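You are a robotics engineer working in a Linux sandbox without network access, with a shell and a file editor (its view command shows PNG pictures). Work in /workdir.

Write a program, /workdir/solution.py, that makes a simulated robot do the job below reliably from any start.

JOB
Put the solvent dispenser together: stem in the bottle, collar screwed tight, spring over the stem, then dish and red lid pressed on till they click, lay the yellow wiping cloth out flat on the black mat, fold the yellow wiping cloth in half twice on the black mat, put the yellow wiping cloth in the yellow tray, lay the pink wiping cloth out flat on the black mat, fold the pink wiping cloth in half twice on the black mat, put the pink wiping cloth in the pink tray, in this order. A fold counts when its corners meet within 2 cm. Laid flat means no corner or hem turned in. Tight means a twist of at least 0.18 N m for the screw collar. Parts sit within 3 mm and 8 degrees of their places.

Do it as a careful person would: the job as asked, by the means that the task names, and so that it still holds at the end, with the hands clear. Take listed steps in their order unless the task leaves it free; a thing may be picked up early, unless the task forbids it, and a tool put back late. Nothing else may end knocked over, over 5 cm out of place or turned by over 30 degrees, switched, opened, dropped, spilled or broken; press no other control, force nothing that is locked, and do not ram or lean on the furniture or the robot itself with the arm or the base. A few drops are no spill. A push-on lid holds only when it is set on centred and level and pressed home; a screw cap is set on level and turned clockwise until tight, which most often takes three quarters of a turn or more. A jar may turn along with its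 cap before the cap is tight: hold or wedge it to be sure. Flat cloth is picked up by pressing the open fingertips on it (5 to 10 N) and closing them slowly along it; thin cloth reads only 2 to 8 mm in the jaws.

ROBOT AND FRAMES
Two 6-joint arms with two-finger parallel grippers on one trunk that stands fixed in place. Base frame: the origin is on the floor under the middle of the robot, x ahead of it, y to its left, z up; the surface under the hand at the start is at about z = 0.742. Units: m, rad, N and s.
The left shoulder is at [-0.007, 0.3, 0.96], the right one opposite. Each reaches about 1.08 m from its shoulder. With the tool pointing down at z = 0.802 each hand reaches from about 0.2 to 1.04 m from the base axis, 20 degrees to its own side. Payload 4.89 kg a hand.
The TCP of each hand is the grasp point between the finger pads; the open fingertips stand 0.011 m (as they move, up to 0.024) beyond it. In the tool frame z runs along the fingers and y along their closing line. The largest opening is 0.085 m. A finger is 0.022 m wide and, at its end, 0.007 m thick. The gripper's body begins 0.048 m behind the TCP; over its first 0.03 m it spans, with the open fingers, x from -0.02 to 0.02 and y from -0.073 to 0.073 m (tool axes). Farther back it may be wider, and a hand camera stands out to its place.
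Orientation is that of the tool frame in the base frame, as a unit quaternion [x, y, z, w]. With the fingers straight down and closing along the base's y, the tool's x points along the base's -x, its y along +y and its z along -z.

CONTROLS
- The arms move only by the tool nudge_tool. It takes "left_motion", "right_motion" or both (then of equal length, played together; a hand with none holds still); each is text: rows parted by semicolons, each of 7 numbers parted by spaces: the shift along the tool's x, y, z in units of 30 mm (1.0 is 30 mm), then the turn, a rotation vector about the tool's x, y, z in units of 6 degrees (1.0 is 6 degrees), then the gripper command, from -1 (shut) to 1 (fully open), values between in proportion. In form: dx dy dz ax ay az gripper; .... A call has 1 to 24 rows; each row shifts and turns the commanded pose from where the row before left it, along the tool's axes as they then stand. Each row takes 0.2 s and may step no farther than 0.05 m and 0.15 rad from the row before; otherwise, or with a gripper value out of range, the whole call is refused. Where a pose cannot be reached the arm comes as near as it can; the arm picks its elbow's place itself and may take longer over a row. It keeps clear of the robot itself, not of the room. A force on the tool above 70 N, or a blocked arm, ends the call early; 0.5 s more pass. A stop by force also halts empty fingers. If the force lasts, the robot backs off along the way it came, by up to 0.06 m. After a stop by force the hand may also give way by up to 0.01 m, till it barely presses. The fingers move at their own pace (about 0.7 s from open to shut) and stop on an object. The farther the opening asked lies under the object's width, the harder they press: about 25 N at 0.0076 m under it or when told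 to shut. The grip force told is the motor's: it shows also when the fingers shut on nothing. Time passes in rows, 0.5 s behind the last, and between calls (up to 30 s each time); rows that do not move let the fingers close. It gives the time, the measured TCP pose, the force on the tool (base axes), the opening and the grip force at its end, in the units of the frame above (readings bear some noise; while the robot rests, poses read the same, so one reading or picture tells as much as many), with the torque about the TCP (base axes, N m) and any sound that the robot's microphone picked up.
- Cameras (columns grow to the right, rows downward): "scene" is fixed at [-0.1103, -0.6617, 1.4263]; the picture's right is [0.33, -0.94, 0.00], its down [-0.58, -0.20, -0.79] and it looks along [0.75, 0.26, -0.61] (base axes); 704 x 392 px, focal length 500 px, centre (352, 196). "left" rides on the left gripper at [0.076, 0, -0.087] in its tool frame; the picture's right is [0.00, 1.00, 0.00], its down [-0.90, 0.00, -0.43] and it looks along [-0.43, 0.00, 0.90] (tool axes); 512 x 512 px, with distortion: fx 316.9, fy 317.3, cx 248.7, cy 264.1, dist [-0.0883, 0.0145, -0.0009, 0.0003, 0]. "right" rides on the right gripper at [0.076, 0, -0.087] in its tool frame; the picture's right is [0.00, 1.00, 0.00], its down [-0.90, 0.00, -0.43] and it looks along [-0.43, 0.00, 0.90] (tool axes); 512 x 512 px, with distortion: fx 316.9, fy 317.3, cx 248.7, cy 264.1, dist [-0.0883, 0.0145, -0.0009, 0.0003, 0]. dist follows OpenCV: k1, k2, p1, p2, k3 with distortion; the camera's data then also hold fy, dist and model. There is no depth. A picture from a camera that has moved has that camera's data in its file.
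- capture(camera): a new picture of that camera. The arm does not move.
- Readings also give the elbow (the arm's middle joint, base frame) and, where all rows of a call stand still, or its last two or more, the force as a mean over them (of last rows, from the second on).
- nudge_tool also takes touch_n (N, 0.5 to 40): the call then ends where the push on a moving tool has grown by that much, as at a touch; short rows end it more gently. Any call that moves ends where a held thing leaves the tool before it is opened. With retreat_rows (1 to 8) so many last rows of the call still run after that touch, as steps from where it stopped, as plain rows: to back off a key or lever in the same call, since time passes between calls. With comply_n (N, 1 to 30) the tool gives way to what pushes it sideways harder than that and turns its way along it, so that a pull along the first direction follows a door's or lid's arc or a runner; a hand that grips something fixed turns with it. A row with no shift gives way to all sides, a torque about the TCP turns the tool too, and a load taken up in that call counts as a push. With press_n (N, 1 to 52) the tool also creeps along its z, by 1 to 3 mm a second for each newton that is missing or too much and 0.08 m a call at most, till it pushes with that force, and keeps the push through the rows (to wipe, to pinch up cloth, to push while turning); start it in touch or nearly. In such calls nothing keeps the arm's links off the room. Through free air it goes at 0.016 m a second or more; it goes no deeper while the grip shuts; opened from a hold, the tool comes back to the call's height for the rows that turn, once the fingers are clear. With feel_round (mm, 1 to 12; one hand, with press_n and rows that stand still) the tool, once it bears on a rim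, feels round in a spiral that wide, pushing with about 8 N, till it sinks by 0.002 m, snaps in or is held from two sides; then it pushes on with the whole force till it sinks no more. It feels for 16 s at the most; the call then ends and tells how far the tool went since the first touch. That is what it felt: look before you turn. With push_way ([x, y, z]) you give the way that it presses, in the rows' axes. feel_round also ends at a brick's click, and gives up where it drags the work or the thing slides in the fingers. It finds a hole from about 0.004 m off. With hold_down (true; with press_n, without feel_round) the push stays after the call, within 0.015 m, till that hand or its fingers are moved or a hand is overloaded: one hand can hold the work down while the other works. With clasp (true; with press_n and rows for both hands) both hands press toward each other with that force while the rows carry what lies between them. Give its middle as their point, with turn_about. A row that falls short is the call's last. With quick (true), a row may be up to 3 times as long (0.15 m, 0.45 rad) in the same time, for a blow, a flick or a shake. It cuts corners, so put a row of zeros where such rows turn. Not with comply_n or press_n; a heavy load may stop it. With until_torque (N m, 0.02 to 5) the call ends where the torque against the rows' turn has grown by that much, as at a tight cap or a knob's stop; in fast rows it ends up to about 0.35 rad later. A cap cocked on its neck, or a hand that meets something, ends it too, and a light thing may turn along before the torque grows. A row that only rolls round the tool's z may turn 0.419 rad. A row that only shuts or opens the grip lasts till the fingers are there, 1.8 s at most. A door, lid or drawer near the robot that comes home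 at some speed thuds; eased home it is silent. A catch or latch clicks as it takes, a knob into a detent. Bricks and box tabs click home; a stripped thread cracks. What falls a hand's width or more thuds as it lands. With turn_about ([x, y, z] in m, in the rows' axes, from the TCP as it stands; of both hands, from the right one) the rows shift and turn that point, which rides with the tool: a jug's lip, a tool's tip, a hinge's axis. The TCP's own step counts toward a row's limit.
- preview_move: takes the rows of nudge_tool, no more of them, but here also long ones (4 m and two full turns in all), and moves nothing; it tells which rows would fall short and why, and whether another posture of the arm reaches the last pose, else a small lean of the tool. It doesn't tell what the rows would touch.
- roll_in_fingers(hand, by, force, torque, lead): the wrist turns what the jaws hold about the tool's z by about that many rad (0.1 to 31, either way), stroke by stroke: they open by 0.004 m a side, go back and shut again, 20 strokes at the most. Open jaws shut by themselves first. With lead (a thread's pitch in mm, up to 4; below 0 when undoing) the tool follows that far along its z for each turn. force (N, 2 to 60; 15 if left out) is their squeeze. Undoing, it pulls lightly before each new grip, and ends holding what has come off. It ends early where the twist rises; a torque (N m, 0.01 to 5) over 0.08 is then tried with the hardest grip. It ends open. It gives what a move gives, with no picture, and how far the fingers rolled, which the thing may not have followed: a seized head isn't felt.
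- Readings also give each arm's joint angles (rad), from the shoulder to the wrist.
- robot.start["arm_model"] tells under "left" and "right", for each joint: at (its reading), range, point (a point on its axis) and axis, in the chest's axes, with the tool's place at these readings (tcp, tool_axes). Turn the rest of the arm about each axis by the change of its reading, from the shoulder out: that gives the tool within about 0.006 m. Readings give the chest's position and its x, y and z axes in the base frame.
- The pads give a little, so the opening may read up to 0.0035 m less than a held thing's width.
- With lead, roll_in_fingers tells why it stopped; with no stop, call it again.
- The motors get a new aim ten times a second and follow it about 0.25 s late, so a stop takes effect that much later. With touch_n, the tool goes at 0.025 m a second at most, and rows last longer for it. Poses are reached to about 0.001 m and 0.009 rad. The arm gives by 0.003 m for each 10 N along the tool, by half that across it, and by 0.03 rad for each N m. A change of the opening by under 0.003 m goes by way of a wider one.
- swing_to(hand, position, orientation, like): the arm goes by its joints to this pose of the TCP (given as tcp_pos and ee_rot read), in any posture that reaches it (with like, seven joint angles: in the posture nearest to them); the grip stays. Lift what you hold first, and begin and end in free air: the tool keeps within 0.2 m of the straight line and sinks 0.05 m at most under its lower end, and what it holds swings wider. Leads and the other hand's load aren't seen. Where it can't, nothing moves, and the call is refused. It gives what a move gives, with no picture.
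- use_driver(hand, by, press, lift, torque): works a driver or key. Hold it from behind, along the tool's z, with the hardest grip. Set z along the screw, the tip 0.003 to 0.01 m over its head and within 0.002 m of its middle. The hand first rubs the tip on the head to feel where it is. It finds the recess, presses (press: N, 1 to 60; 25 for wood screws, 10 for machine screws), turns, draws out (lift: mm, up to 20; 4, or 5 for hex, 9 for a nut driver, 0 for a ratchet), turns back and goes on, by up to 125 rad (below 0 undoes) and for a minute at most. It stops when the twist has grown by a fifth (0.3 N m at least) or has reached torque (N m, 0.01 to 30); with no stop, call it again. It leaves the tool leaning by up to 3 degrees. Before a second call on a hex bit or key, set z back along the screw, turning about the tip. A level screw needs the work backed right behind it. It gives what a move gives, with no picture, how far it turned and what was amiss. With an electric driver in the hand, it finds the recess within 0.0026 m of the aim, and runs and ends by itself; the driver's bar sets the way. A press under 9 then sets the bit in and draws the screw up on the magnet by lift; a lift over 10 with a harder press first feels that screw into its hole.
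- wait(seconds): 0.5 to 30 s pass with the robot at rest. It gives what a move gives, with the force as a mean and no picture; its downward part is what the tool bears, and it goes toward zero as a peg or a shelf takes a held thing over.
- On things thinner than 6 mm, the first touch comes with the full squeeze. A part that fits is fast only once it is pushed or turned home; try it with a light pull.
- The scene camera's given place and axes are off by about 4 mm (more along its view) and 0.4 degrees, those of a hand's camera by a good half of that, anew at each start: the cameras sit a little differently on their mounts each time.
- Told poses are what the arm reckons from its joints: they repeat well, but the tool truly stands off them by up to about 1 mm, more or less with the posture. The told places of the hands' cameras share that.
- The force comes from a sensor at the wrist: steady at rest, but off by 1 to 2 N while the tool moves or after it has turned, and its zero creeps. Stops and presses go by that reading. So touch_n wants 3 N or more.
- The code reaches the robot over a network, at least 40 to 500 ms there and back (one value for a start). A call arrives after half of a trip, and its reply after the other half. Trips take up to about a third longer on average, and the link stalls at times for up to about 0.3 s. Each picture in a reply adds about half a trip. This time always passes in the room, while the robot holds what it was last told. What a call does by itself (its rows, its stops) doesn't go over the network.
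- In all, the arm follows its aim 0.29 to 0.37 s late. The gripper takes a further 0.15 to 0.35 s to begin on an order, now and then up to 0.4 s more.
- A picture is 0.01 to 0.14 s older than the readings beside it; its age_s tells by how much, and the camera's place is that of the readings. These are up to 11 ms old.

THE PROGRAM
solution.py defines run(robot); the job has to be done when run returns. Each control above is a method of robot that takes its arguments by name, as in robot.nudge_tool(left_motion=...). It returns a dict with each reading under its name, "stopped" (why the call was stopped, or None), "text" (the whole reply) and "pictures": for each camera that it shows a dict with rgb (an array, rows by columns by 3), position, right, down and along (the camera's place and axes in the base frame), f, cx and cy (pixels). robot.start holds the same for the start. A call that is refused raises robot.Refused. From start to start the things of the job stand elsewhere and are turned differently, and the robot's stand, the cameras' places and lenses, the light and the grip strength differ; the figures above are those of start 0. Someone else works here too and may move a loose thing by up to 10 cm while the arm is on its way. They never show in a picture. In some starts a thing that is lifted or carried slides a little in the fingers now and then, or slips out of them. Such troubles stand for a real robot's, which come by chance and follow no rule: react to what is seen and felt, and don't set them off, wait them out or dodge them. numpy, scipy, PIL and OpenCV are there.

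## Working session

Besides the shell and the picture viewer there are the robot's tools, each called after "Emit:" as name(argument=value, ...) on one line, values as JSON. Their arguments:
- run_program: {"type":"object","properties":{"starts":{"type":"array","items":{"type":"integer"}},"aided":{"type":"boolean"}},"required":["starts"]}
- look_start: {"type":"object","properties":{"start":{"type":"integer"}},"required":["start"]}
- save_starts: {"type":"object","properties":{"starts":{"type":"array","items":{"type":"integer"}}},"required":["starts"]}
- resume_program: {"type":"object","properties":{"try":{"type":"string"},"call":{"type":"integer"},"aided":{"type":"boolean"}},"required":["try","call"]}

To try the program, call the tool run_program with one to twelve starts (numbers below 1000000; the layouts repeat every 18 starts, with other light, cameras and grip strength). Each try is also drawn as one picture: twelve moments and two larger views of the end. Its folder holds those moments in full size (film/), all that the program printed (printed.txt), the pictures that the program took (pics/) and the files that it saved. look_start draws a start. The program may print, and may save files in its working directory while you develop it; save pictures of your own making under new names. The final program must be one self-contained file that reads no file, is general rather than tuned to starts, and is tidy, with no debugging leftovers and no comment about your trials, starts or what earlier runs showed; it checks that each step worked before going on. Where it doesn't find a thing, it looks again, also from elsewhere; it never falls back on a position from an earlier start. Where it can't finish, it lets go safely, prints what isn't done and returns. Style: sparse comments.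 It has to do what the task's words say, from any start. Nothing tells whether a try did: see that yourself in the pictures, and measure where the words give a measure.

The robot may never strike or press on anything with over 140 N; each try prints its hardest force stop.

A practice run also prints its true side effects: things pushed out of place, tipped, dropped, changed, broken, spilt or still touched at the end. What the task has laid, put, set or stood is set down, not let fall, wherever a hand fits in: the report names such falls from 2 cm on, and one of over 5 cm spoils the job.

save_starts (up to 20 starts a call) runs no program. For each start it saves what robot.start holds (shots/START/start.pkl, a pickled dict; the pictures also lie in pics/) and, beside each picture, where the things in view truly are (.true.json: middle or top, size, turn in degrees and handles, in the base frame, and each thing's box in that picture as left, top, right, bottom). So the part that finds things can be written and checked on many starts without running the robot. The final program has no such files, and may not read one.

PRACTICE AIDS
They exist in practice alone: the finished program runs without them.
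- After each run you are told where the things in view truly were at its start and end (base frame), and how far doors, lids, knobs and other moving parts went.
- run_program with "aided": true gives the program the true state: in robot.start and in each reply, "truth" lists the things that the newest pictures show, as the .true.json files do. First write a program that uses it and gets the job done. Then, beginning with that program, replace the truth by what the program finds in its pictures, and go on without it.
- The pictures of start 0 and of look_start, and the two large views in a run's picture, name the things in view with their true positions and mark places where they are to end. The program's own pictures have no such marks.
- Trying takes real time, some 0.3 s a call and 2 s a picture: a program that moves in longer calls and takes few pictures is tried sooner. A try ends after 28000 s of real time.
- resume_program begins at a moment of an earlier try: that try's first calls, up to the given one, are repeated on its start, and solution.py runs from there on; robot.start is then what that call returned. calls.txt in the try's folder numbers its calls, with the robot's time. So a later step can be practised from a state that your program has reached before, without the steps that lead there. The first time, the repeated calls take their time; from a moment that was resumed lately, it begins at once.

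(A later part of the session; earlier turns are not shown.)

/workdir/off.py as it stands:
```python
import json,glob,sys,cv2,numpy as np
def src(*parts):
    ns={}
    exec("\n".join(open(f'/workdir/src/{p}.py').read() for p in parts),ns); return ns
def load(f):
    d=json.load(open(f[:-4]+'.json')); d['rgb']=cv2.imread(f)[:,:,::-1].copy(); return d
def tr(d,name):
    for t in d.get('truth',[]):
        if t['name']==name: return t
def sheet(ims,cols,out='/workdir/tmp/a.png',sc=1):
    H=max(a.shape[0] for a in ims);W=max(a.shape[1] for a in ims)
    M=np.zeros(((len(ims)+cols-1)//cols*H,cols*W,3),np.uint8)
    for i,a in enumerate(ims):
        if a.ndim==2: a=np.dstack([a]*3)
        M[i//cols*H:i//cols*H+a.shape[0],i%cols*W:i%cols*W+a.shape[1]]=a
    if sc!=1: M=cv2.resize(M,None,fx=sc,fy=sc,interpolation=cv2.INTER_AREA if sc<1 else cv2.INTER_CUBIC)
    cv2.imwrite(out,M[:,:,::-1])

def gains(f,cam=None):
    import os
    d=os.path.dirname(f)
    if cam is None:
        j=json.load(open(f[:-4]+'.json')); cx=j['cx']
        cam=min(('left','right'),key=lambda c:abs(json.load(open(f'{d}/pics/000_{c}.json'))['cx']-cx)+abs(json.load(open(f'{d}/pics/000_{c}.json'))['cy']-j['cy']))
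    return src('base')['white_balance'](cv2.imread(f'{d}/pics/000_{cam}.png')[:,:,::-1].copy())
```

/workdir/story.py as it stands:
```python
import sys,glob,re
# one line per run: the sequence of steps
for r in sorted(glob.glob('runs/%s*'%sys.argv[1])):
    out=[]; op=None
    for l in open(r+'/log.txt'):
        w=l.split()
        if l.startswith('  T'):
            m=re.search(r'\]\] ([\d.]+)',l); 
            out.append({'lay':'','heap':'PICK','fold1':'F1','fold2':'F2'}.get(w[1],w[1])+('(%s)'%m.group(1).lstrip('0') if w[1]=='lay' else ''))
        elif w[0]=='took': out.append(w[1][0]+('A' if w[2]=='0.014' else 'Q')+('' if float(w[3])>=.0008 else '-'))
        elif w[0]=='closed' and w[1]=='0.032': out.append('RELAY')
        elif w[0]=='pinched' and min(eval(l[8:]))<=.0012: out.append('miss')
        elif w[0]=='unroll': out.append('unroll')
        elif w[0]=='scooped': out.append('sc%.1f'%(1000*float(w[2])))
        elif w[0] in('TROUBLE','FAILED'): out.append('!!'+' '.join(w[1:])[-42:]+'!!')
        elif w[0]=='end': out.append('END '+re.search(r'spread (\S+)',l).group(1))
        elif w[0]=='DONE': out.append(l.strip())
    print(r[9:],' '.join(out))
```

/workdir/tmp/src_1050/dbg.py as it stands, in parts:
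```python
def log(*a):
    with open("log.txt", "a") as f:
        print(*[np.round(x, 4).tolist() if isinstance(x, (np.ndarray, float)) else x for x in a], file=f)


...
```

```bash
cd /workdir && python3 story.py 031 | sed 's/\( F1\)\+$/ F1../' | cut -c1-330; grep -h "" /dev/null; python3 - <<'E'
import glob,re
rows=[]
for r in sorted(glob.glob('/workdir/runs/031*')):
    for i,l in enumerate([l for l in open(r+'/log.txt') if l.startswith('TEST')]):
        w=l.split(); T=re.findall(r'T(-?[\d.]+) ',l); z=re.findall(r' z(-?[\d.]+)',l)
        rows.append((w[2:5],r[-3:],i,w[1],'t',w[6],'z',*z,'T',*T,'gap',l.split('gap ')[1].split()[0],l.split('corners ')[1].rsplit(' ',1)[0]))
last=None
for x in sorted(rows):
    if x[0]!=last: print(x[0]); last=x[0]
    print(*x[1:])
E
```

```text
start535 (.34) PICK lA rQ (.59) RELAY (.97) unroll (.98) F1..
start553 (.27) PICK lA rQ (.6) RELAY (.95) unroll (.99) F1 F1 F1 F1 F1 F1 F1 F1 F1 F1 !!!!
start558 (.33) PICK lA rQ (.27) PICK lA rQ (.26) PICK lA rQ (.67) RELAY (.88) unroll (1.0) F1 F1 F1 !!!!
start571 (.34) PICK lA rQ (.43) PICK lA rQ (.63) RELAY (.84) unroll (.96) RELAY (.94) unroll (.98) RELAY (.93) unroll (.98) RELAY (.89) unroll (1.0) PICK lA rQ !!!!
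start576 (.33) PICK lA rQ (.46) PICK lA rA lA rQ (.51) RELAY (.97) unroll (.98) F1 F1 F1 !!!!
start589 (.34) PICK lA rQ (.32) PICK lA rQ (.37) PICK lA rQ (.63) RELAY miss (.6) RELAY (.86) unroll (.98) F1 !!!!
start594 (.33) PICK lA rQ- rQ (.5) PICK lA- lA rQ (.37) PICK lA rQ (.72) RELAY (.82) unroll (.98) F1 F1 !!!!
start607 (.27) PICK lA rQ (.55) RELAY (.5) RELAY (.47) PICK lA rA lA rQ (.68) RELAY (.92) unroll (1.0) F1 !!!!
start612 (.25) PICK lA rQ (.68) RELAY (.95) unroll (.98) RELAY (.93) unroll (.98) RELAY (.92) unroll (1.0) miss !!the pink cloth was not pinched up 235.9!! (.9) RELAY (.93) unroll (1.0) F1 F1 F1 F1 F1 !!!!
start625 (.34) PICK lA rQ- rQ (.46) RELAY (.47) RELAY (.45) PICK lA rQ (.6) RELAY (.89) unroll (.97) RELAY (.91) unroll (.99) !!!!
start630 (.33) PICK lA rQ (.44) PICK lA rQ (.67) RELAY !!w cloth was not carried to its place 223.1!! (.26) PICK lA rQ (.4) PICK lA !!!!
start648 (.25) PICK lA rQ (.54) RELAY (.95) unroll (.98) F1 F1 F1 F1 F1 F1 F1 F1 F1 F1 F1 !!!!
['0.002', '0.14', '16']
535 2 1 t 0.9 z 0.5 0.4 0.7 T -0.280 -0.300 -0.090 gap 0.0041 [[46, -23, 9], [61, -16, 9]]
535 5 -1 t 0.7 z 0.2 0.2 0.9 T -0.110 -0.350 -0.010 gap 0.0033 [[62, -9, 15], [51, -9, 13]]
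535 8 1 t 0.8 z 0.3 0.1 1.1 T -0.210 -0.430 -0.220 gap 0.0044 [[56, -18, 10], [60, -17, 21]]
553 1 -1 t 1.0 z 0.2 0.4 1.5 T -0.090 -0.180 0.110 gap 0.0104 [[58, -127, -86], [49, -29, -7]]
553 4 1 t 1.1 z 0.1 0.3 0.7 T 0.070 -0.210 -0.350 gap 0.0049 [[64, -13, 15], [40, -8, 13]]
558 0 1 t 0.4 z -0.2 -0.3 0.3 T 0.470 0.030 0.070 gap 0.0048 [[51, -28, 3], [57, -27, 13]]
576 0 1 t 0.3 z -0.1 -0.2 0.2 T -1.200 -1.120 -1.210 gap 0.0035 [[40, -17, 19], [56, -14, 31]]
589 0 1 t 1.1 z 0.7 0.5 1.0 T 0.300 0.060 0.060 gap 0.0059 [[43, -31, 0], [53, -30, -2]]
612 3 -1 t 0.1 z -0.4 -0.6 -0.0 T -0.120 -0.220 -0.150 gap 0.0052 [[45, -24, 31], [41, -21, 27]]
648 2 1 t 0.4 z 0.1 -0.1 0.7 T -0.160 -0.190 -0.200 gap 0.0071 [[42, -37, 10], [49, -36, 7]]
648 5 -1 t 0.2 z -0.2 0.1 0.5 T -0.190 -0.180 -0.010 gap 0.0031 [[52, -7, 24], [9, 41, 21]]
648 8 1 t 0.2 z -0.2 0.0 0.3 T 0.140 -0.190 -0.220 gap 0.0077 [[43, -35, -2], [58, -31, -2]]
['0.003', '0.14', '8']
535 0 1 t 0.6 z -0.2 0.4 0.8 T -0.590 -0.490 -0.320 gap 0.0056 [[54, -12, 4], [65, -6, 7]]
535 7 -1 t 0.7 z 0.4 0.5 2.0 T -0.190 -0.330 -0.120 gap 0.0041 [[60, -13, -1], [64, -12, -3]]
535 10 1 t 0.9 z 0.4 0.4 0.9 T 0.000 -0.050 0.310 gap 0.0044 [[55, -30, 8], [54, -15, 6]]
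553 3 -1 t 0.6 z 0.3 0.5 0.9 T -0.000 -0.160 0.070 gap 0.0043 [[52, -36, -10], [49, -33, -4]]
553 6 1 t 0.8 z 0.3 0.6 1.3 T -0.140 -0.090 0.050 gap 0.0049 [[65, -10, 11], [39, -10, 15]]
558 2 1 t 0.1 z -0.3 -0.0 0.8 T -0.120 -0.120 -0.060 gap 0.0072 [[56, -27, 4], [60, -25, 14]]
612 1 -1 t -0.2 z -0.4 -0.1 0.3 T -0.320 -0.320 0.040 gap 0.0036 [[48, -29, 9], [37, -27, 20]]
648 0 1 t 0.3 z -0.2 -0.0 1.2 T -0.020 -0.080 0.160 gap 0.0015 [[53, -116, -80], [47, -34, 9]]
648 7 -1 t 0.5 z 0.2 -0.0 0.6 T -0.180 -0.170 0.070 gap 0.0031 [[48, 23, 11], [-3, 33, 10]]
['0.003', '0.3', '16']
535 1 -1 t 0.6 z -0.4 0.1 1.4 T -0.310 0.020 0.100 gap 0.0085 [[62, -25, 0], [66, -25, 0]]
535 4 1 t 0.6 z -0.4 0.3 1.0 T -0.080 -0.400 0.250 gap 0.0104 [[52, -19, 6], [65, -13, 5]]
535 11 -1 t 0.7 z 0.0 0.2 1.0 T -0.420 -0.370 -0.110 gap 0.0059 [[63, -15, 5], [67, -14, 4]]
553 0 1 t 0.6 z -0.7 0.2 1.0 T 0.320 -0.070 0.260 gap 0.0041 [[59, -26, 15], [43, -6, 14]]
553 7 -1 t 0.6 z -0.3 0.3 1.3 T -0.240 -0.430 -0.090 gap 0.0052 [[52, -31, -7], [58, -28, -10]]
594 0 1 t 0.3 z -0.5 -0.3 0.5 T -0.280 -0.490 -0.310 gap 0.0025 [[47, -29, 10], [60, -15, 12]]
612 2 1 t 0.0 z -1.0 -0.6 0.4 T -0.300 -0.430 -0.160 gap 0.0068 [[50, -32, -7], [50, -30, -8]]
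648 1 -1 t 0.6 z -0.6 -0.0 1.1 T -0.300 -0.530 0.210 gap 0.0025 [[59, -16, 6], [50, -15, 6]]
648 4 1 t 0.1 z -0.3 -0.1 2.7 T -0.340 -0.390 0.110 gap 0.004 [[35, -41, -1], [44, -40, 2]]
['0.0042', '0.2', '16']
535 3 -1 t 0.7 z -0.2 -0.1 1.3 T -0.690 -0.630 -0.280 gap 0.0085 [[63, -121, -76], [67, -13, -6]]
535 6 1 t 0.7 z -0.9 0.2 0.4 T -0.710 -0.680 -0.240 gap 0.0037 [[56, -28, 8], [56, -21, 8]]
535 9 -1 t 0.4 z -0.7 -0.0 1.0 T -0.330 -0.180 0.160 gap 0.0048 [[66, -12, 1], [60, -12, 1]]
553 2 1 t 0.6 z -0.5 0.2 1.5 T -0.540 -0.500 -0.340 gap 0.0104 [[44, -121, -77], [67, -8, 13]]
553 5 -1 t 0.5 z -0.7 0.2 0.9 T -0.460 -0.400 -0.180 gap 0.0052 [[48, -38, -16], [48, -35, -9]]
553 8 1 t 0.5 z -0.7 0.4 0.8 T -0.440 -0.410 -0.110 gap 0.0043 [[65, -9, 13], [38, -10, 16]]
558 1 -1 t 0.3 z -0.8 -0.0 1.5 T -0.400 -0.360 -0.000 gap 0.002 [[51, -117, -85], [68, 14, 11]]
576 1 -1 t 0.2 z -0.5 -0.1 0.1 T -0.720 -0.790 -0.430 gap 0.0035 [[46, -11, 18], [58, -6, 22]]
612 0 1 t -0.3 z -1.6 -0.4 0.4 T -0.210 -0.340 -0.060 gap 0.006 [[47, -31, -4], [49, -29, -5]]
648 3 -1 t 0.3 z -0.9 -0.0 -0.0 T -0.480 -0.490 -0.110 gap 0.0025 [[54, -9, 8], [56, 3, 29]]
648 6 1 t 0.4 z -1.0 -0.3 0.5 T -0.290 0.070 -0.100 gap 0.0056 [[36, -39, -1], [50, -37, 4]]
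648 9 -1 t 0.3 z -0.5 -0.3 0.1 T -0.380 -0.320 -0.000 gap 0.0025 [[64, 1, 15], [64, 11, 2]]
```

```bash
cd /workdir
for s in 571 612 625; do grep -E "^(yellow|pink|calib)" runs/031_start$s/log.txt; grep -B1 -A2 "^misfit" runs/031_start$s/log.txt | grep -v "^--" | grep -B2 -A1 "^hems" | grep -v "^--" | awk '/T lay/{t=$0} /misfit/{m=$0} /^hems/{h=$0; getline; if ($1!="unroll") print t"\n   "m"  "h}' | cut -c1-200; done; grep -n "limit\|blocked\|reach\|left the" runs/031_start630/trace.txt | cut -c1-200; python3 - <<'E'
import glob,re,os
from off import *
ims=[]
for r,ks in (('535',(0,3,4,5)),('553',(0,1,2,3)),('648',(0,5,7)),('558',(0,1)),('576',(0,)),('594',(0,))):
    fs=sorted(glob.glob(f'runs/031_start{r}/v*_mid.png'),key=lambda f:int(re.search(r'/v(\d+)',f).group(1)))
    for k in ks:
        a=cv2.imread(fs[k])[:,:,::-1].copy(); a=cv2.resize(a,(300,300),interpolation=cv2.INTER_AREA); cv2.putText(a,'%s %d'%(r,k),(2,12),0,.42,(0,255,255),1); ims.append(a)
sheet(ims,5)
E
```

```text
yellow mat [0.547, -0.4895, 0.742]
calib [0.7885, -0.485, -0.001, -0.0006, 0.0057] [0.0001, -0.0002, -0.0003, 0.0001, -0.0004, 0.0002, 0.0006, -0.0001]
  T lay [[0.708, -0.607, 0.743], [0.686, -0.349, 0.743], [0.431, -0.345, 0.743], [0.432, -0.612, 0.744]] 0.96 0.76 
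   misfit short [10.0, 3.0, 7.0, 22.0] long [1.0, 2.0] dent 11 area 0.9503 True  hems [1.6, 15.1, 16.9] spread 0.9503 222.0
  T lay [[0.707, -0.639, 0.743], [0.692, -0.374, 0.743], [0.434, -0.365, 0.743], [0.439, -0.638, 0.743]] 0.98 0.752 
   misfit short [8.0, 9.0, 2.0, 16.0] long [4.0, 0.0] dent 0 area 0.9889 True  hems [1.3, 3.0, 14.4] spread 0.9889 262.7
  T lay [[0.709, -0.631, 0.743], [0.692, -0.367, 0.743], [0.435, -0.357, 0.743], [0.439, -0.632, 0.746]] 0.98 0.752 
   misfit short [4.0, 8.0, 2.0, 16.0] long [4.0, -0.0] dent 1 area 0.9915 True  hems [0.9, 14.6] spread 0.9915 302.7
  T lay [[0.711, -0.62, 0.743], [0.684, -0.357, 0.743], [0.425, -0.352, 0.743], [0.439, -0.629, 0.747]] 1.0 0.751 
   misfit short [2.0, 6.0, 2.0, 17.0] long [4.0, 4.0] dent 0 area 1.0011 True  hems [1.0, 14.8, 16.6] spread 1.0011 342.3
pink mat [0.5978, -0.4337, 0.742]
calib [0.8394, -0.4351, 0.0015, 0.0011, -0.0022] [0.0001, -0.0001, -0.0002, 0.0001, 0.0002, 0.0, -0.0001, 0.0]
  T lay [[0.75, -0.287, 0.743], [0.478, -0.313, 0.743], [0.471, -0.56, 0.743], [0.747, -0.558, 0.744]] 0.98 0.761 
   misfit short [29.0, 1.0, 6.0, 5.0] long [3.0, 7.0] dent 2 area 0.9877 True  hems [3.4, 14.7] spread 0.9877 143.8
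  T lay [[0.752, -0.267, 0.743], [0.479, -0.288, 0.743], [0.483, -0.544, 0.743], [0.757, -0.54, 0.743]] 0.98 0.757 
   misfit short [19.0, 5.0, 5.0, 4.0] long [5.0, 4.0] dent 8 area 0.9948 True  hems [2.4, 14.7] spread 0.9948 183.0
  T lay [[0.734, -0.286, 0.743], [0.486, -0.299, 0.745], [0.502, -0.567, 0.744], [0.738, -0.562, 0.743]] 0.9 0.769 
   misfit short [7.0, 41.0, 1.0, 29.0] long [6.0, -23.0] dent 6 area 0.9027 True  hems [1.2, 13.2] spread 0.9027 251.2
yellow mat [0.5499, -0.4811, 0.742]
calib [0.7893, -0.4845, -0.0002, 0.0024, 0.0018] [0.0, 0.0001, 0.0, -0.0001, 0.0, 0.0, -0.0001, -0.0]
  T lay [[0.704, -0.321, 0.749], [0.431, -0.33, 0.746], [0.433, -0.6, 0.743], [0.683, -0.577, 0.743]] 0.97 0.754 
   misfit short [9.0, 25.0, 8.0, 2.0] long [5.0, 3.0] dent 3 area 0.973 True  hems [1.5, 15.4] spread 0.973 359.9
  T lay [[0.706, -0.348, 0.75], [0.433, -0.354, 0.745], [0.436, -0.628, 0.743], [0.687, -0.604, 0.743]] 0.99 0.75 
   misfit short [4.0, 21.0, 7.0, 3.0] long [4.0, 4.0] dent 0 area 0.993 True  hems [0.9, 15.4] spread 0.993 402.9
```

View /workdir/tmp/a.png

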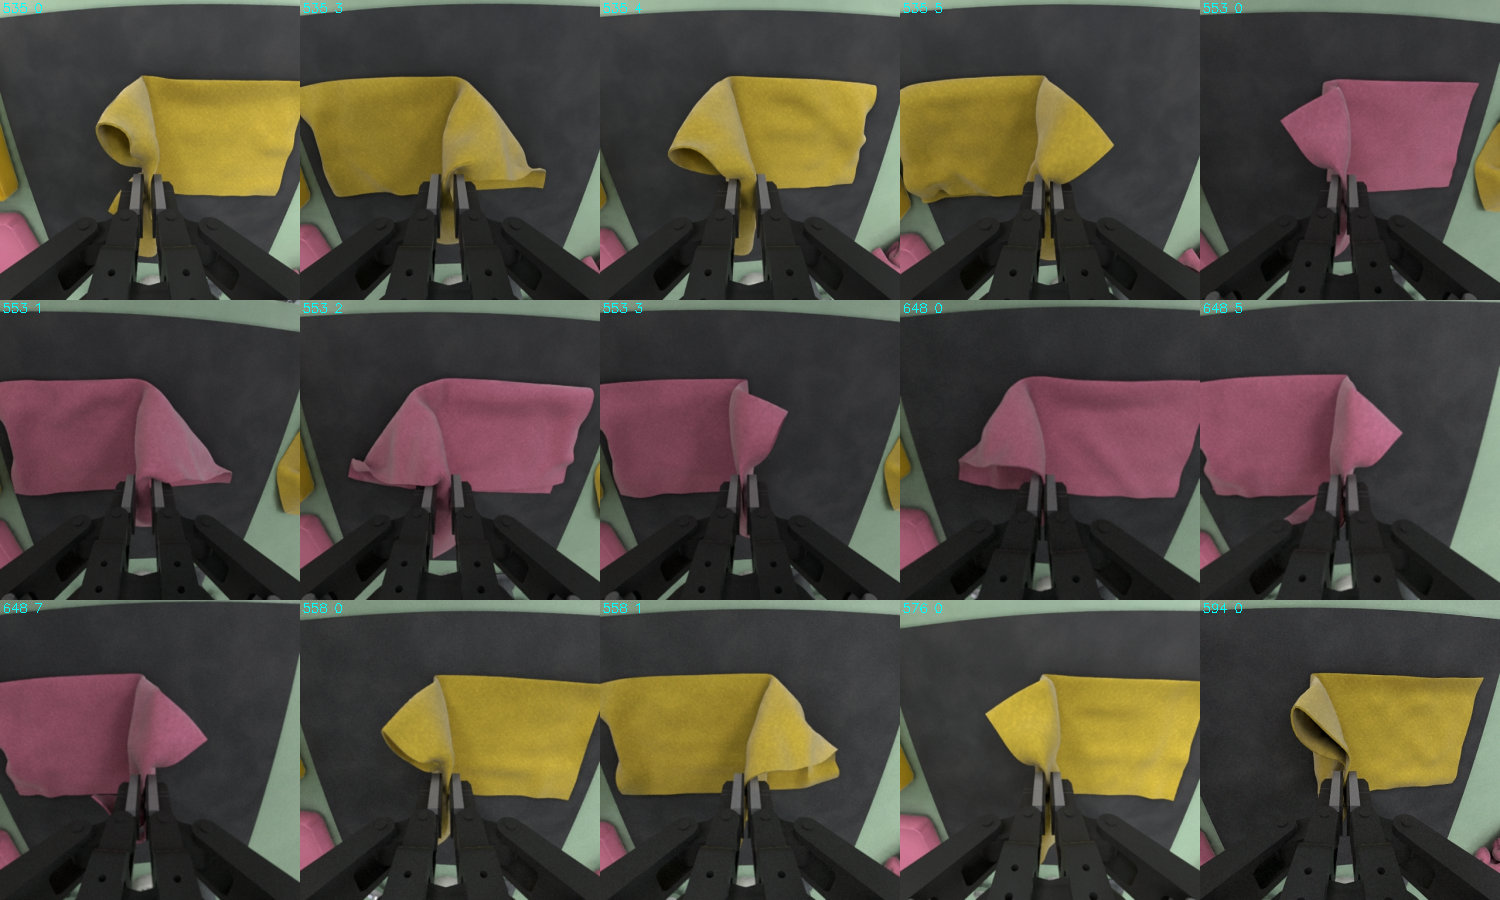

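```bash
cd /workdir && python3 - <<'E'
import glob,re,os
from off import *
ims=[]
for r,ks in (('571',range(2,8)),('625',range(4,9)),('612',range(1,10))):
    fs=sorted(glob.glob(f'runs/031_start{r}/v*_lay.png'),key=lambda f:int(re.search(r'/v(\d+)',f).group(1)))
    for k in ks:
        a=cv2.imread(fs[k])[:,:,::-1][100:-100,100:-100].copy(); a=cv2.resize(a,(300,300),interpolation=cv2.INTER_AREA); cv2.putText(a,'%s %d'%(r,k),(2,12),0,.42,(0,255,255),1); ims.append(a)
sheet(ims,5)
E
grep -A3 -B12 TROUBLE runs/031_start630/log.txt | cut -c1-160 | tail -9; awk '$1>214 && $1<226' runs/031_start630/trace.txt | cut -c1-230
```

```text
  T lay [[0.634, -0.576, 0.753], [0.615, -0.406, 0.753], [0.685, -0.203, 0.741], [0.487, -0.361, 0.743]] 0.67 0.766 
hems [1.6, 6.7, 15.6] spread 0.6615 202.5
closed 0.032 [0.0021, 0.0021] 212.3
pinched [0.0016, 0.0021]
stretch 0.2357 0.2652 True [0.0016, 0.0021]
TROUBLE the yellow cloth was not carried to its place 223.1
  T lay [[0.511, -0.361, 0.743], [0.589, -0.335, 0.749], [0.642, -0.371, 0.743], [0.618, -0.313, 0.743]] 0.26 0.799 
hems [] spread 0.2555 249.4
  T heap [[0.511, -0.361, 0.743], [0.589, -0.335, 0.749], [0.642, -0.371, 0.743], [0.618, -0.313, 0.743]] 0.26 0.799 
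216.2 l n9 [0.5971, -0.2864, 1.0624] [-1.57, 0.13, 0.09] F [-0.4, -0.8, 1.1] Tz -0.01 gap 0.0016 22.6   
216.2 r n9 [0.5981, -0.525, 1.0631] [1.56, -0.0, -0.0] F [0.2, -0.8, 0.0] Tz 0.01 gap 0.0021 8.2   
218.5 l n9 [0.597, -0.271, 1.0627] [-1.57, 0.13, 0.1] F [-0.2, -2.6, -0.2] Tz 0.03 gap 0.0016 22.7 {'touch_n': 3}  the force on the tool changed by as much as  
218.5 r n9 [0.5987, -0.5393, 1.0626] [1.57, 0.0, -0.0] F [0.5, 2.5, 0.3] Tz -0.01 gap 0.0021 8.0 {'touch_n': 3}  the force on the tool changed by as much as  
223.1 l n18 [0.4903, -0.3053, 0.7697] [-1.57, -0.01, -0.0] F [-0.6, 0.0, -0.1] Tz 0.03 gap 0.0 18.9   
223.1 r n18 [0.4928, -0.5674, 0.774] [1.57, -0.0, -0.0] F [1.5, -0.1, 11.8] Tz 0.0 gap 0.0021 8.4   
224.7 l n1 [0.4902, -0.3059, 0.7695] [-1.57, -0.0, -0.0] F [0.0, -0.2, 0.5] Tz 0.02 gap 0.04 0.0   
```

View /workdir/tmp/a.png

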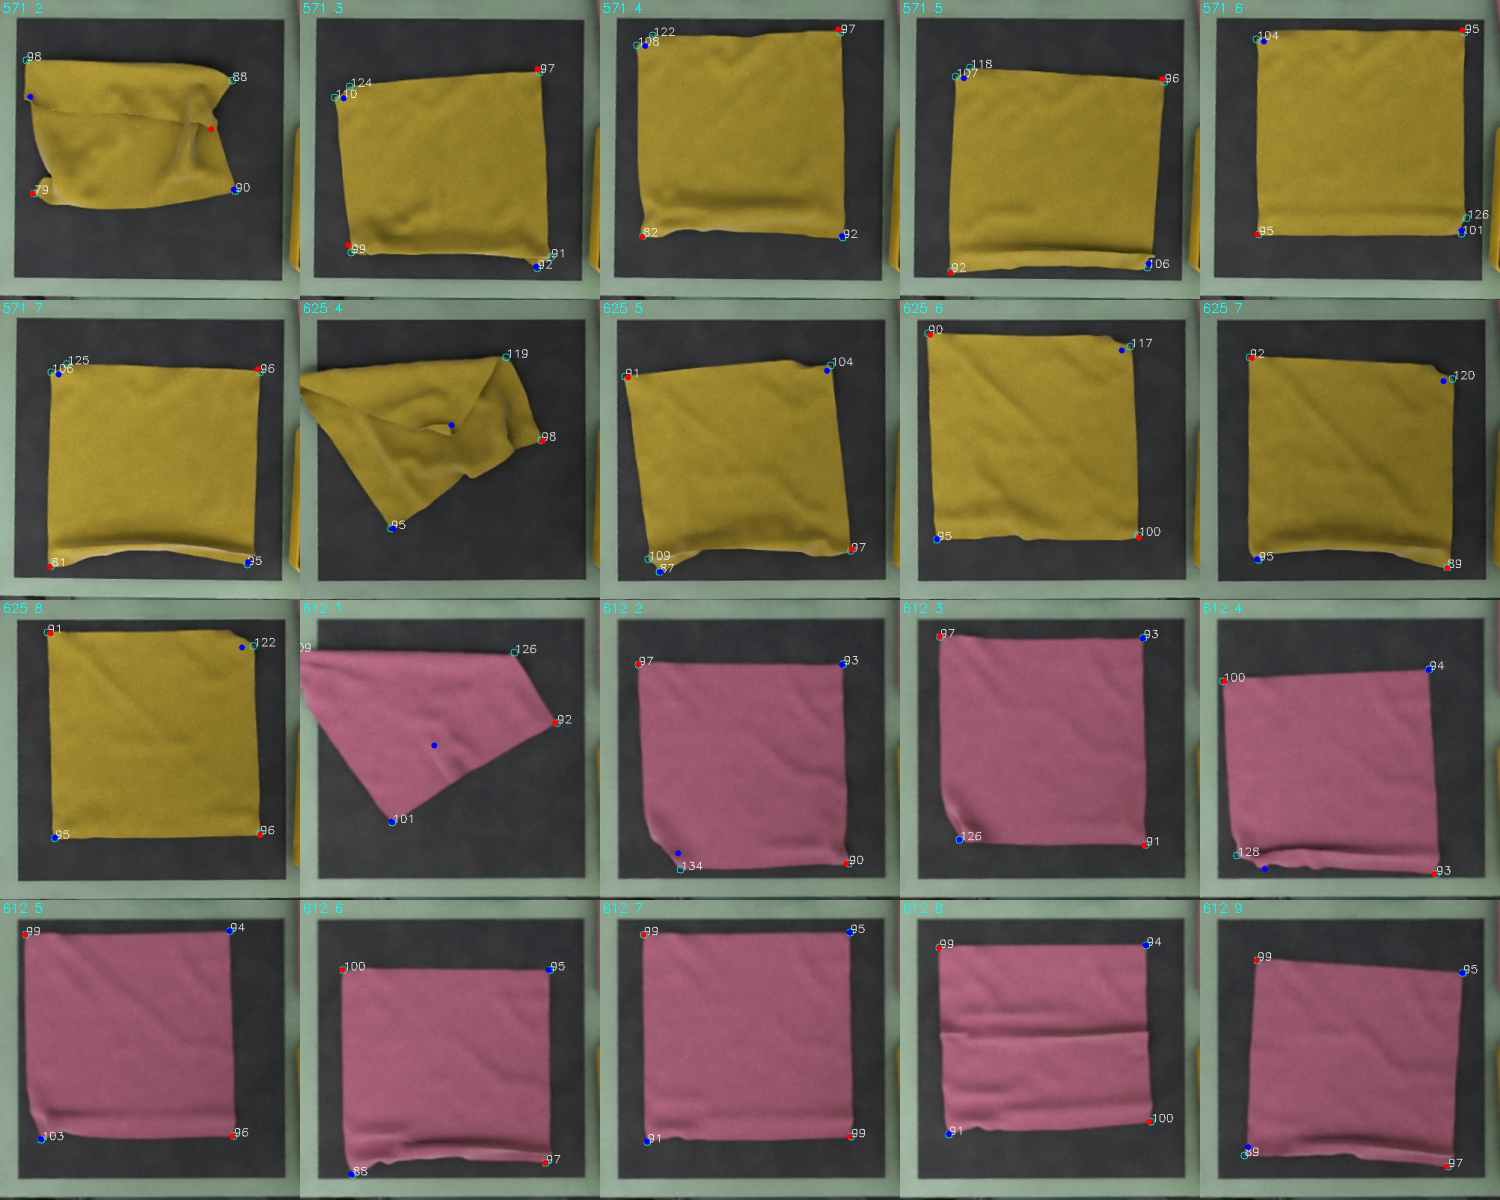

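```bash
cd /workdir
cat > z11.py <<'E'
import glob,re,os,sys
from off import *
ims=[]
lo,hi=float(sys.argv[1]),float(sys.argv[2])
for r in sorted(sum((glob.glob('runs/%s*'%b) for b in sys.argv[3:]),[])):
    fs=sorted(glob.glob(r+'/v*_lay.png'),key=lambda f:int(re.search(r'/v(\d+)',f).group(1)))
    L=open(r+'/log.txt').read().split('\n'); idx=[i for i,l in enumerate(L) if l.startswith('  T lay')]
    for f,i in zip(fs,idx):
        op=float(re.search(r'\]\] ([\d.]+)',L[i]).group(1))
        if L[i-1].startswith('stretch') and L[i-2].startswith('took right 0.07'):
            j=max(k for k in range(i) if L[k].startswith('scan')); H=np.array(eval(L[j+1][8:])); H=H[np.argsort(-H[:,2])]
            d=np.round((H[0,2]-H[:,2])*1000).astype(int)
            info='len %s st %s'%(L[j].split()[3][:5],L[i-1].split()[2][:5])
            ja=max(k for k in range(j) if L[k].startswith('took left'))
            print(r[-3:],op,info,L[i-1].split()[3],'drops',d[1:],'gapA',L[ja].split()[3],'gapQ',L[i-2].split()[3],'lenA',L[ja-2].split()[3][:5])
            if lo<=op<hi:
                a=cv2.imread(f)[:,:,::-1][70:-70,70:-70]; a=cv2.resize(a,(250,250),interpolation=cv2.INTER_AREA); cv2.putText(a,'%s %.2f %s'%(r[-3:],op,info),(2,12),0,.42,(0,255,255),1); ims.append(a)
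sheet(ims,6)
E
python3 z11.py 0 .52 030 031 | sort -k2 -n
```

```text
558 0.26 len 0.296 st 0.245 True drops [164 212 302] gapA 0.002 gapQ 0.0032 lenA 0.232
558 0.27 len 0.312 st 0.267 True drops [196 251 342] gapA 0.0016 gapQ 0.0029 lenA 0.228
540 0.3 len 0.301 st 0.259 True drops [172 189 317] gapA 0.0032 gapQ 0.0024 lenA 0.293
589 0.32 len 0.267 st 0.228 True drops [143 185 277] gapA 0.0021 gapQ 0.0032 lenA 0.242
468 0.34 len 0.273 st 0.253 True drops [166 207 306] gapA 0.0019 gapQ 0.0025 lenA 0.236
468 0.34 len 0.307 st 0.272 True drops [237 240 338] gapA 0.0025 gapQ 0.0025 lenA 0.250
486 0.34 len 0.286 st 0.278 True drops [191 224 320] gapA 0.002 gapQ 0.0024 lenA 0.137
499 0.34 len 0.228 st 0.218 True drops [ 47 203 213] gapA 0.0019 gapQ 0.0028 lenA 0.254
499 0.34 len 0.229 st 0.182 True drops [  8 211 247] gapA 0.0031 gapQ 0.0025 lenA 0.210
504 0.34 len 0.283 st 0.253 True drops [144 219 291] gapA 0.0019 gapQ 0.0019 lenA 0.309
468 0.35 len 0.308 st 0.250 True drops [146 203 285] gapA 0.0081 gapQ 0.0028 lenA 0.247
589 0.37 len 0.267 st 0.250 True drops [143 198 285] gapA 0.0018 gapQ 0.0021 lenA 0.223
594 0.37 len 0.359 st 0.300 True drops [224 256 362] gapA 0.0013 gapQ 0.004 lenA 0.238
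522 0.38 len 0.277 st 0.256 True drops [138 202 283] gapA 0.0015 gapQ 0.0024 lenA 0.288
468 0.4 len 0.325 st 0.296 True drops [212 230 328] gapA 0.0019 gapQ 0.0019 lenA 0.302
504 0.4 len 0.327 st 0.289 True drops [210 251 355] gapA 0.0019 gapQ 0.0019 lenA 0.229
630 0.4 len 0.291 st 0.285 True drops [175 215 316] gapA 0.0021 gapQ 0.0029 lenA 0.241
571 0.43 len 0.292 st 0.274 True drops [173 192 297] gapA 0.0019 gapQ 0.0019 lenA 0.248
630 0.44 len 0.289 st 0.274 True drops [143 214 301] gapA 0.0021 gapQ 0.0023 lenA 0.245
576 0.46 len 0.317 st 0.281 True drops [218 266 357] gapA 0.0018 gapQ 0.0021 lenA 0.248
625 0.46 len 0.316 st 0.281 True drops [216 221 325] gapA 0.0019 gapQ 0.0025 lenA 0.241
540 0.49 len 0.290 st 0.270 True drops [182 215 306] gapA 0.0016 gapQ 0.0024 lenA 0.334
594 0.5 len 0.283 st 0.259 True drops [160 212 302] gapA 0.0015 gapQ 0.0025 lenA 0.256
517 0.51 len 0.284 st 0.257 True drops [135 205 296] gapA 0.0016 gapQ 0.0023 lenA 0.240
576 0.51 len 0.286 st 0.270 True drops [169 233 311] gapA 0.0018 gapQ 0.0024 lenA 0.300
427 0.52 len 0.315 st 0.290 True drops [182 206 298] gapA 0.002 gapQ 0.002 lenA 0.204
463 0.52 len 0.340 st 0.311 True drops [261 265 378] gapA 0.0092 gapQ 0.002 lenA 0.269
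648 0.54 len 0.312 st 0.292 True drops [211 249 354] gapA 0.0015 gapQ 0.0019 lenA 0.224
486 0.55 len 0.269 st 0.278 True drops [ 98 205 252] gapA 0.002 gapQ 0.002 lenA 0.296
499 0.55 len 0.285 st 0.269 True drops [124 213 278] gapA 0.0015 gapQ 0.0025 lenA 0.280
607 0.55 len 0.312 st 0.287 True drops [199 204 304] gapA 0.0029 gapQ 0.0019 lenA 0.254
486 0.58 len 0.298 st 0.278 True drops [151 210 289] gapA 0.0016 gapQ 0.0024 lenA 0.278
535 0.59 len 0.292 st 0.268 True drops [160 205 297] gapA 0.0015 gapQ 0.0022 lenA 0.237
468 0.6 len 0.295 st 0.303 True drops [150 223 301] gapA 0.0019 gapQ 0.0025 lenA 0.332
522 0.6 len 0.301 st 0.292 True drops [171 228 312] gapA 0.0015 gapQ 0.0015 lenA 0.283
553 0.6 len 0.284 st 0.287 True drops [145 223 292] gapA 0.002 gapQ 0.002 lenA 0.303
625 0.6 len 0.315 st 0.290 True drops [215 252 360] gapA 0.0015 gapQ 0.0015 lenA 0.199
486 0.61 len 0.327 st 0.294 True drops [190 201 312] gapA 0.0024 gapQ 0.0024 lenA 0.234
522 0.63 len 0.296 st 0.274 True drops [175 232 311] gapA 0.002 gapQ 0.0015 lenA 0.256
571 0.63 len 0.305 st 0.271 True drops [134 226 289] gapA 0.0015 gapQ 0.0022 lenA 0.306
589 0.63 len 0.296 st 0.283 True drops [165 225 312] gapA 0.0018 gapQ 0.0024 lenA 0.286
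499 0.64 len 0.336 st 0.290 True drops [163 229 306] gapA 0.0015 gapQ 0.0019 lenA 0.328
517 0.65 len 0.329 st 0.308 True drops [217 237 354] gapA 0.0085 gapQ 0.002 lenA 0.254
540 0.65 len 0.266 st 0.274 True drops [165 191 291] gapA 0.002 gapQ 0.0024 lenA 0.295
450 0.66 len 0.318 st 0.289 True drops [202 237 342] gapA 0.0015 gapQ 0.0019 lenA 0.261
499 0.66 len 0.283 st 0.275 True drops [164 227 318] gapA 0.0015 gapQ 0.0019 lenA 0.226
558 0.67 len 0.284 st 0.247 True drops [163 208 291] gapA 0.002 gapQ 0.0085 lenA 0.28
630 0.67 len 0.301 st 0.293 True drops [164 224 317] gapA 0.0021 gapQ 0.0021 lenA 0.25
607 0.68 len 0.279 st 0.293 True drops [148 200 303] gapA 0.0019 gapQ 0.0017 lenA 0.315
612 0.68 len 0.312 st 0.310 True drops [209 240 350] gapA 0.002 gapQ 0.002 lenA 0.242
481 0.69 len 0.280 st 0.272 True drops [196 202 295] gapA 0.0024 gapQ 0.0016 lenA 0.260
486 0.71 len 0.290 st 0.280 True drops [178 201 312] gapA 0.002 gapQ 0.002 lenA 0.256
594 0.72 len 0.298 st 0.282 True drops [186 228 325] gapA 0.0015 gapQ 0.0015 lenA 0.269
481 0.73 len 0.319 st 0.301 True drops [217 244 353] gapA 0.0016 gapQ 0.0016 lenA 0.234
540 0.73 len 0.315 st 0.304 True drops [189 233 332] gapA 0.0016 gapQ 0.0016 lenA 0.251
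```

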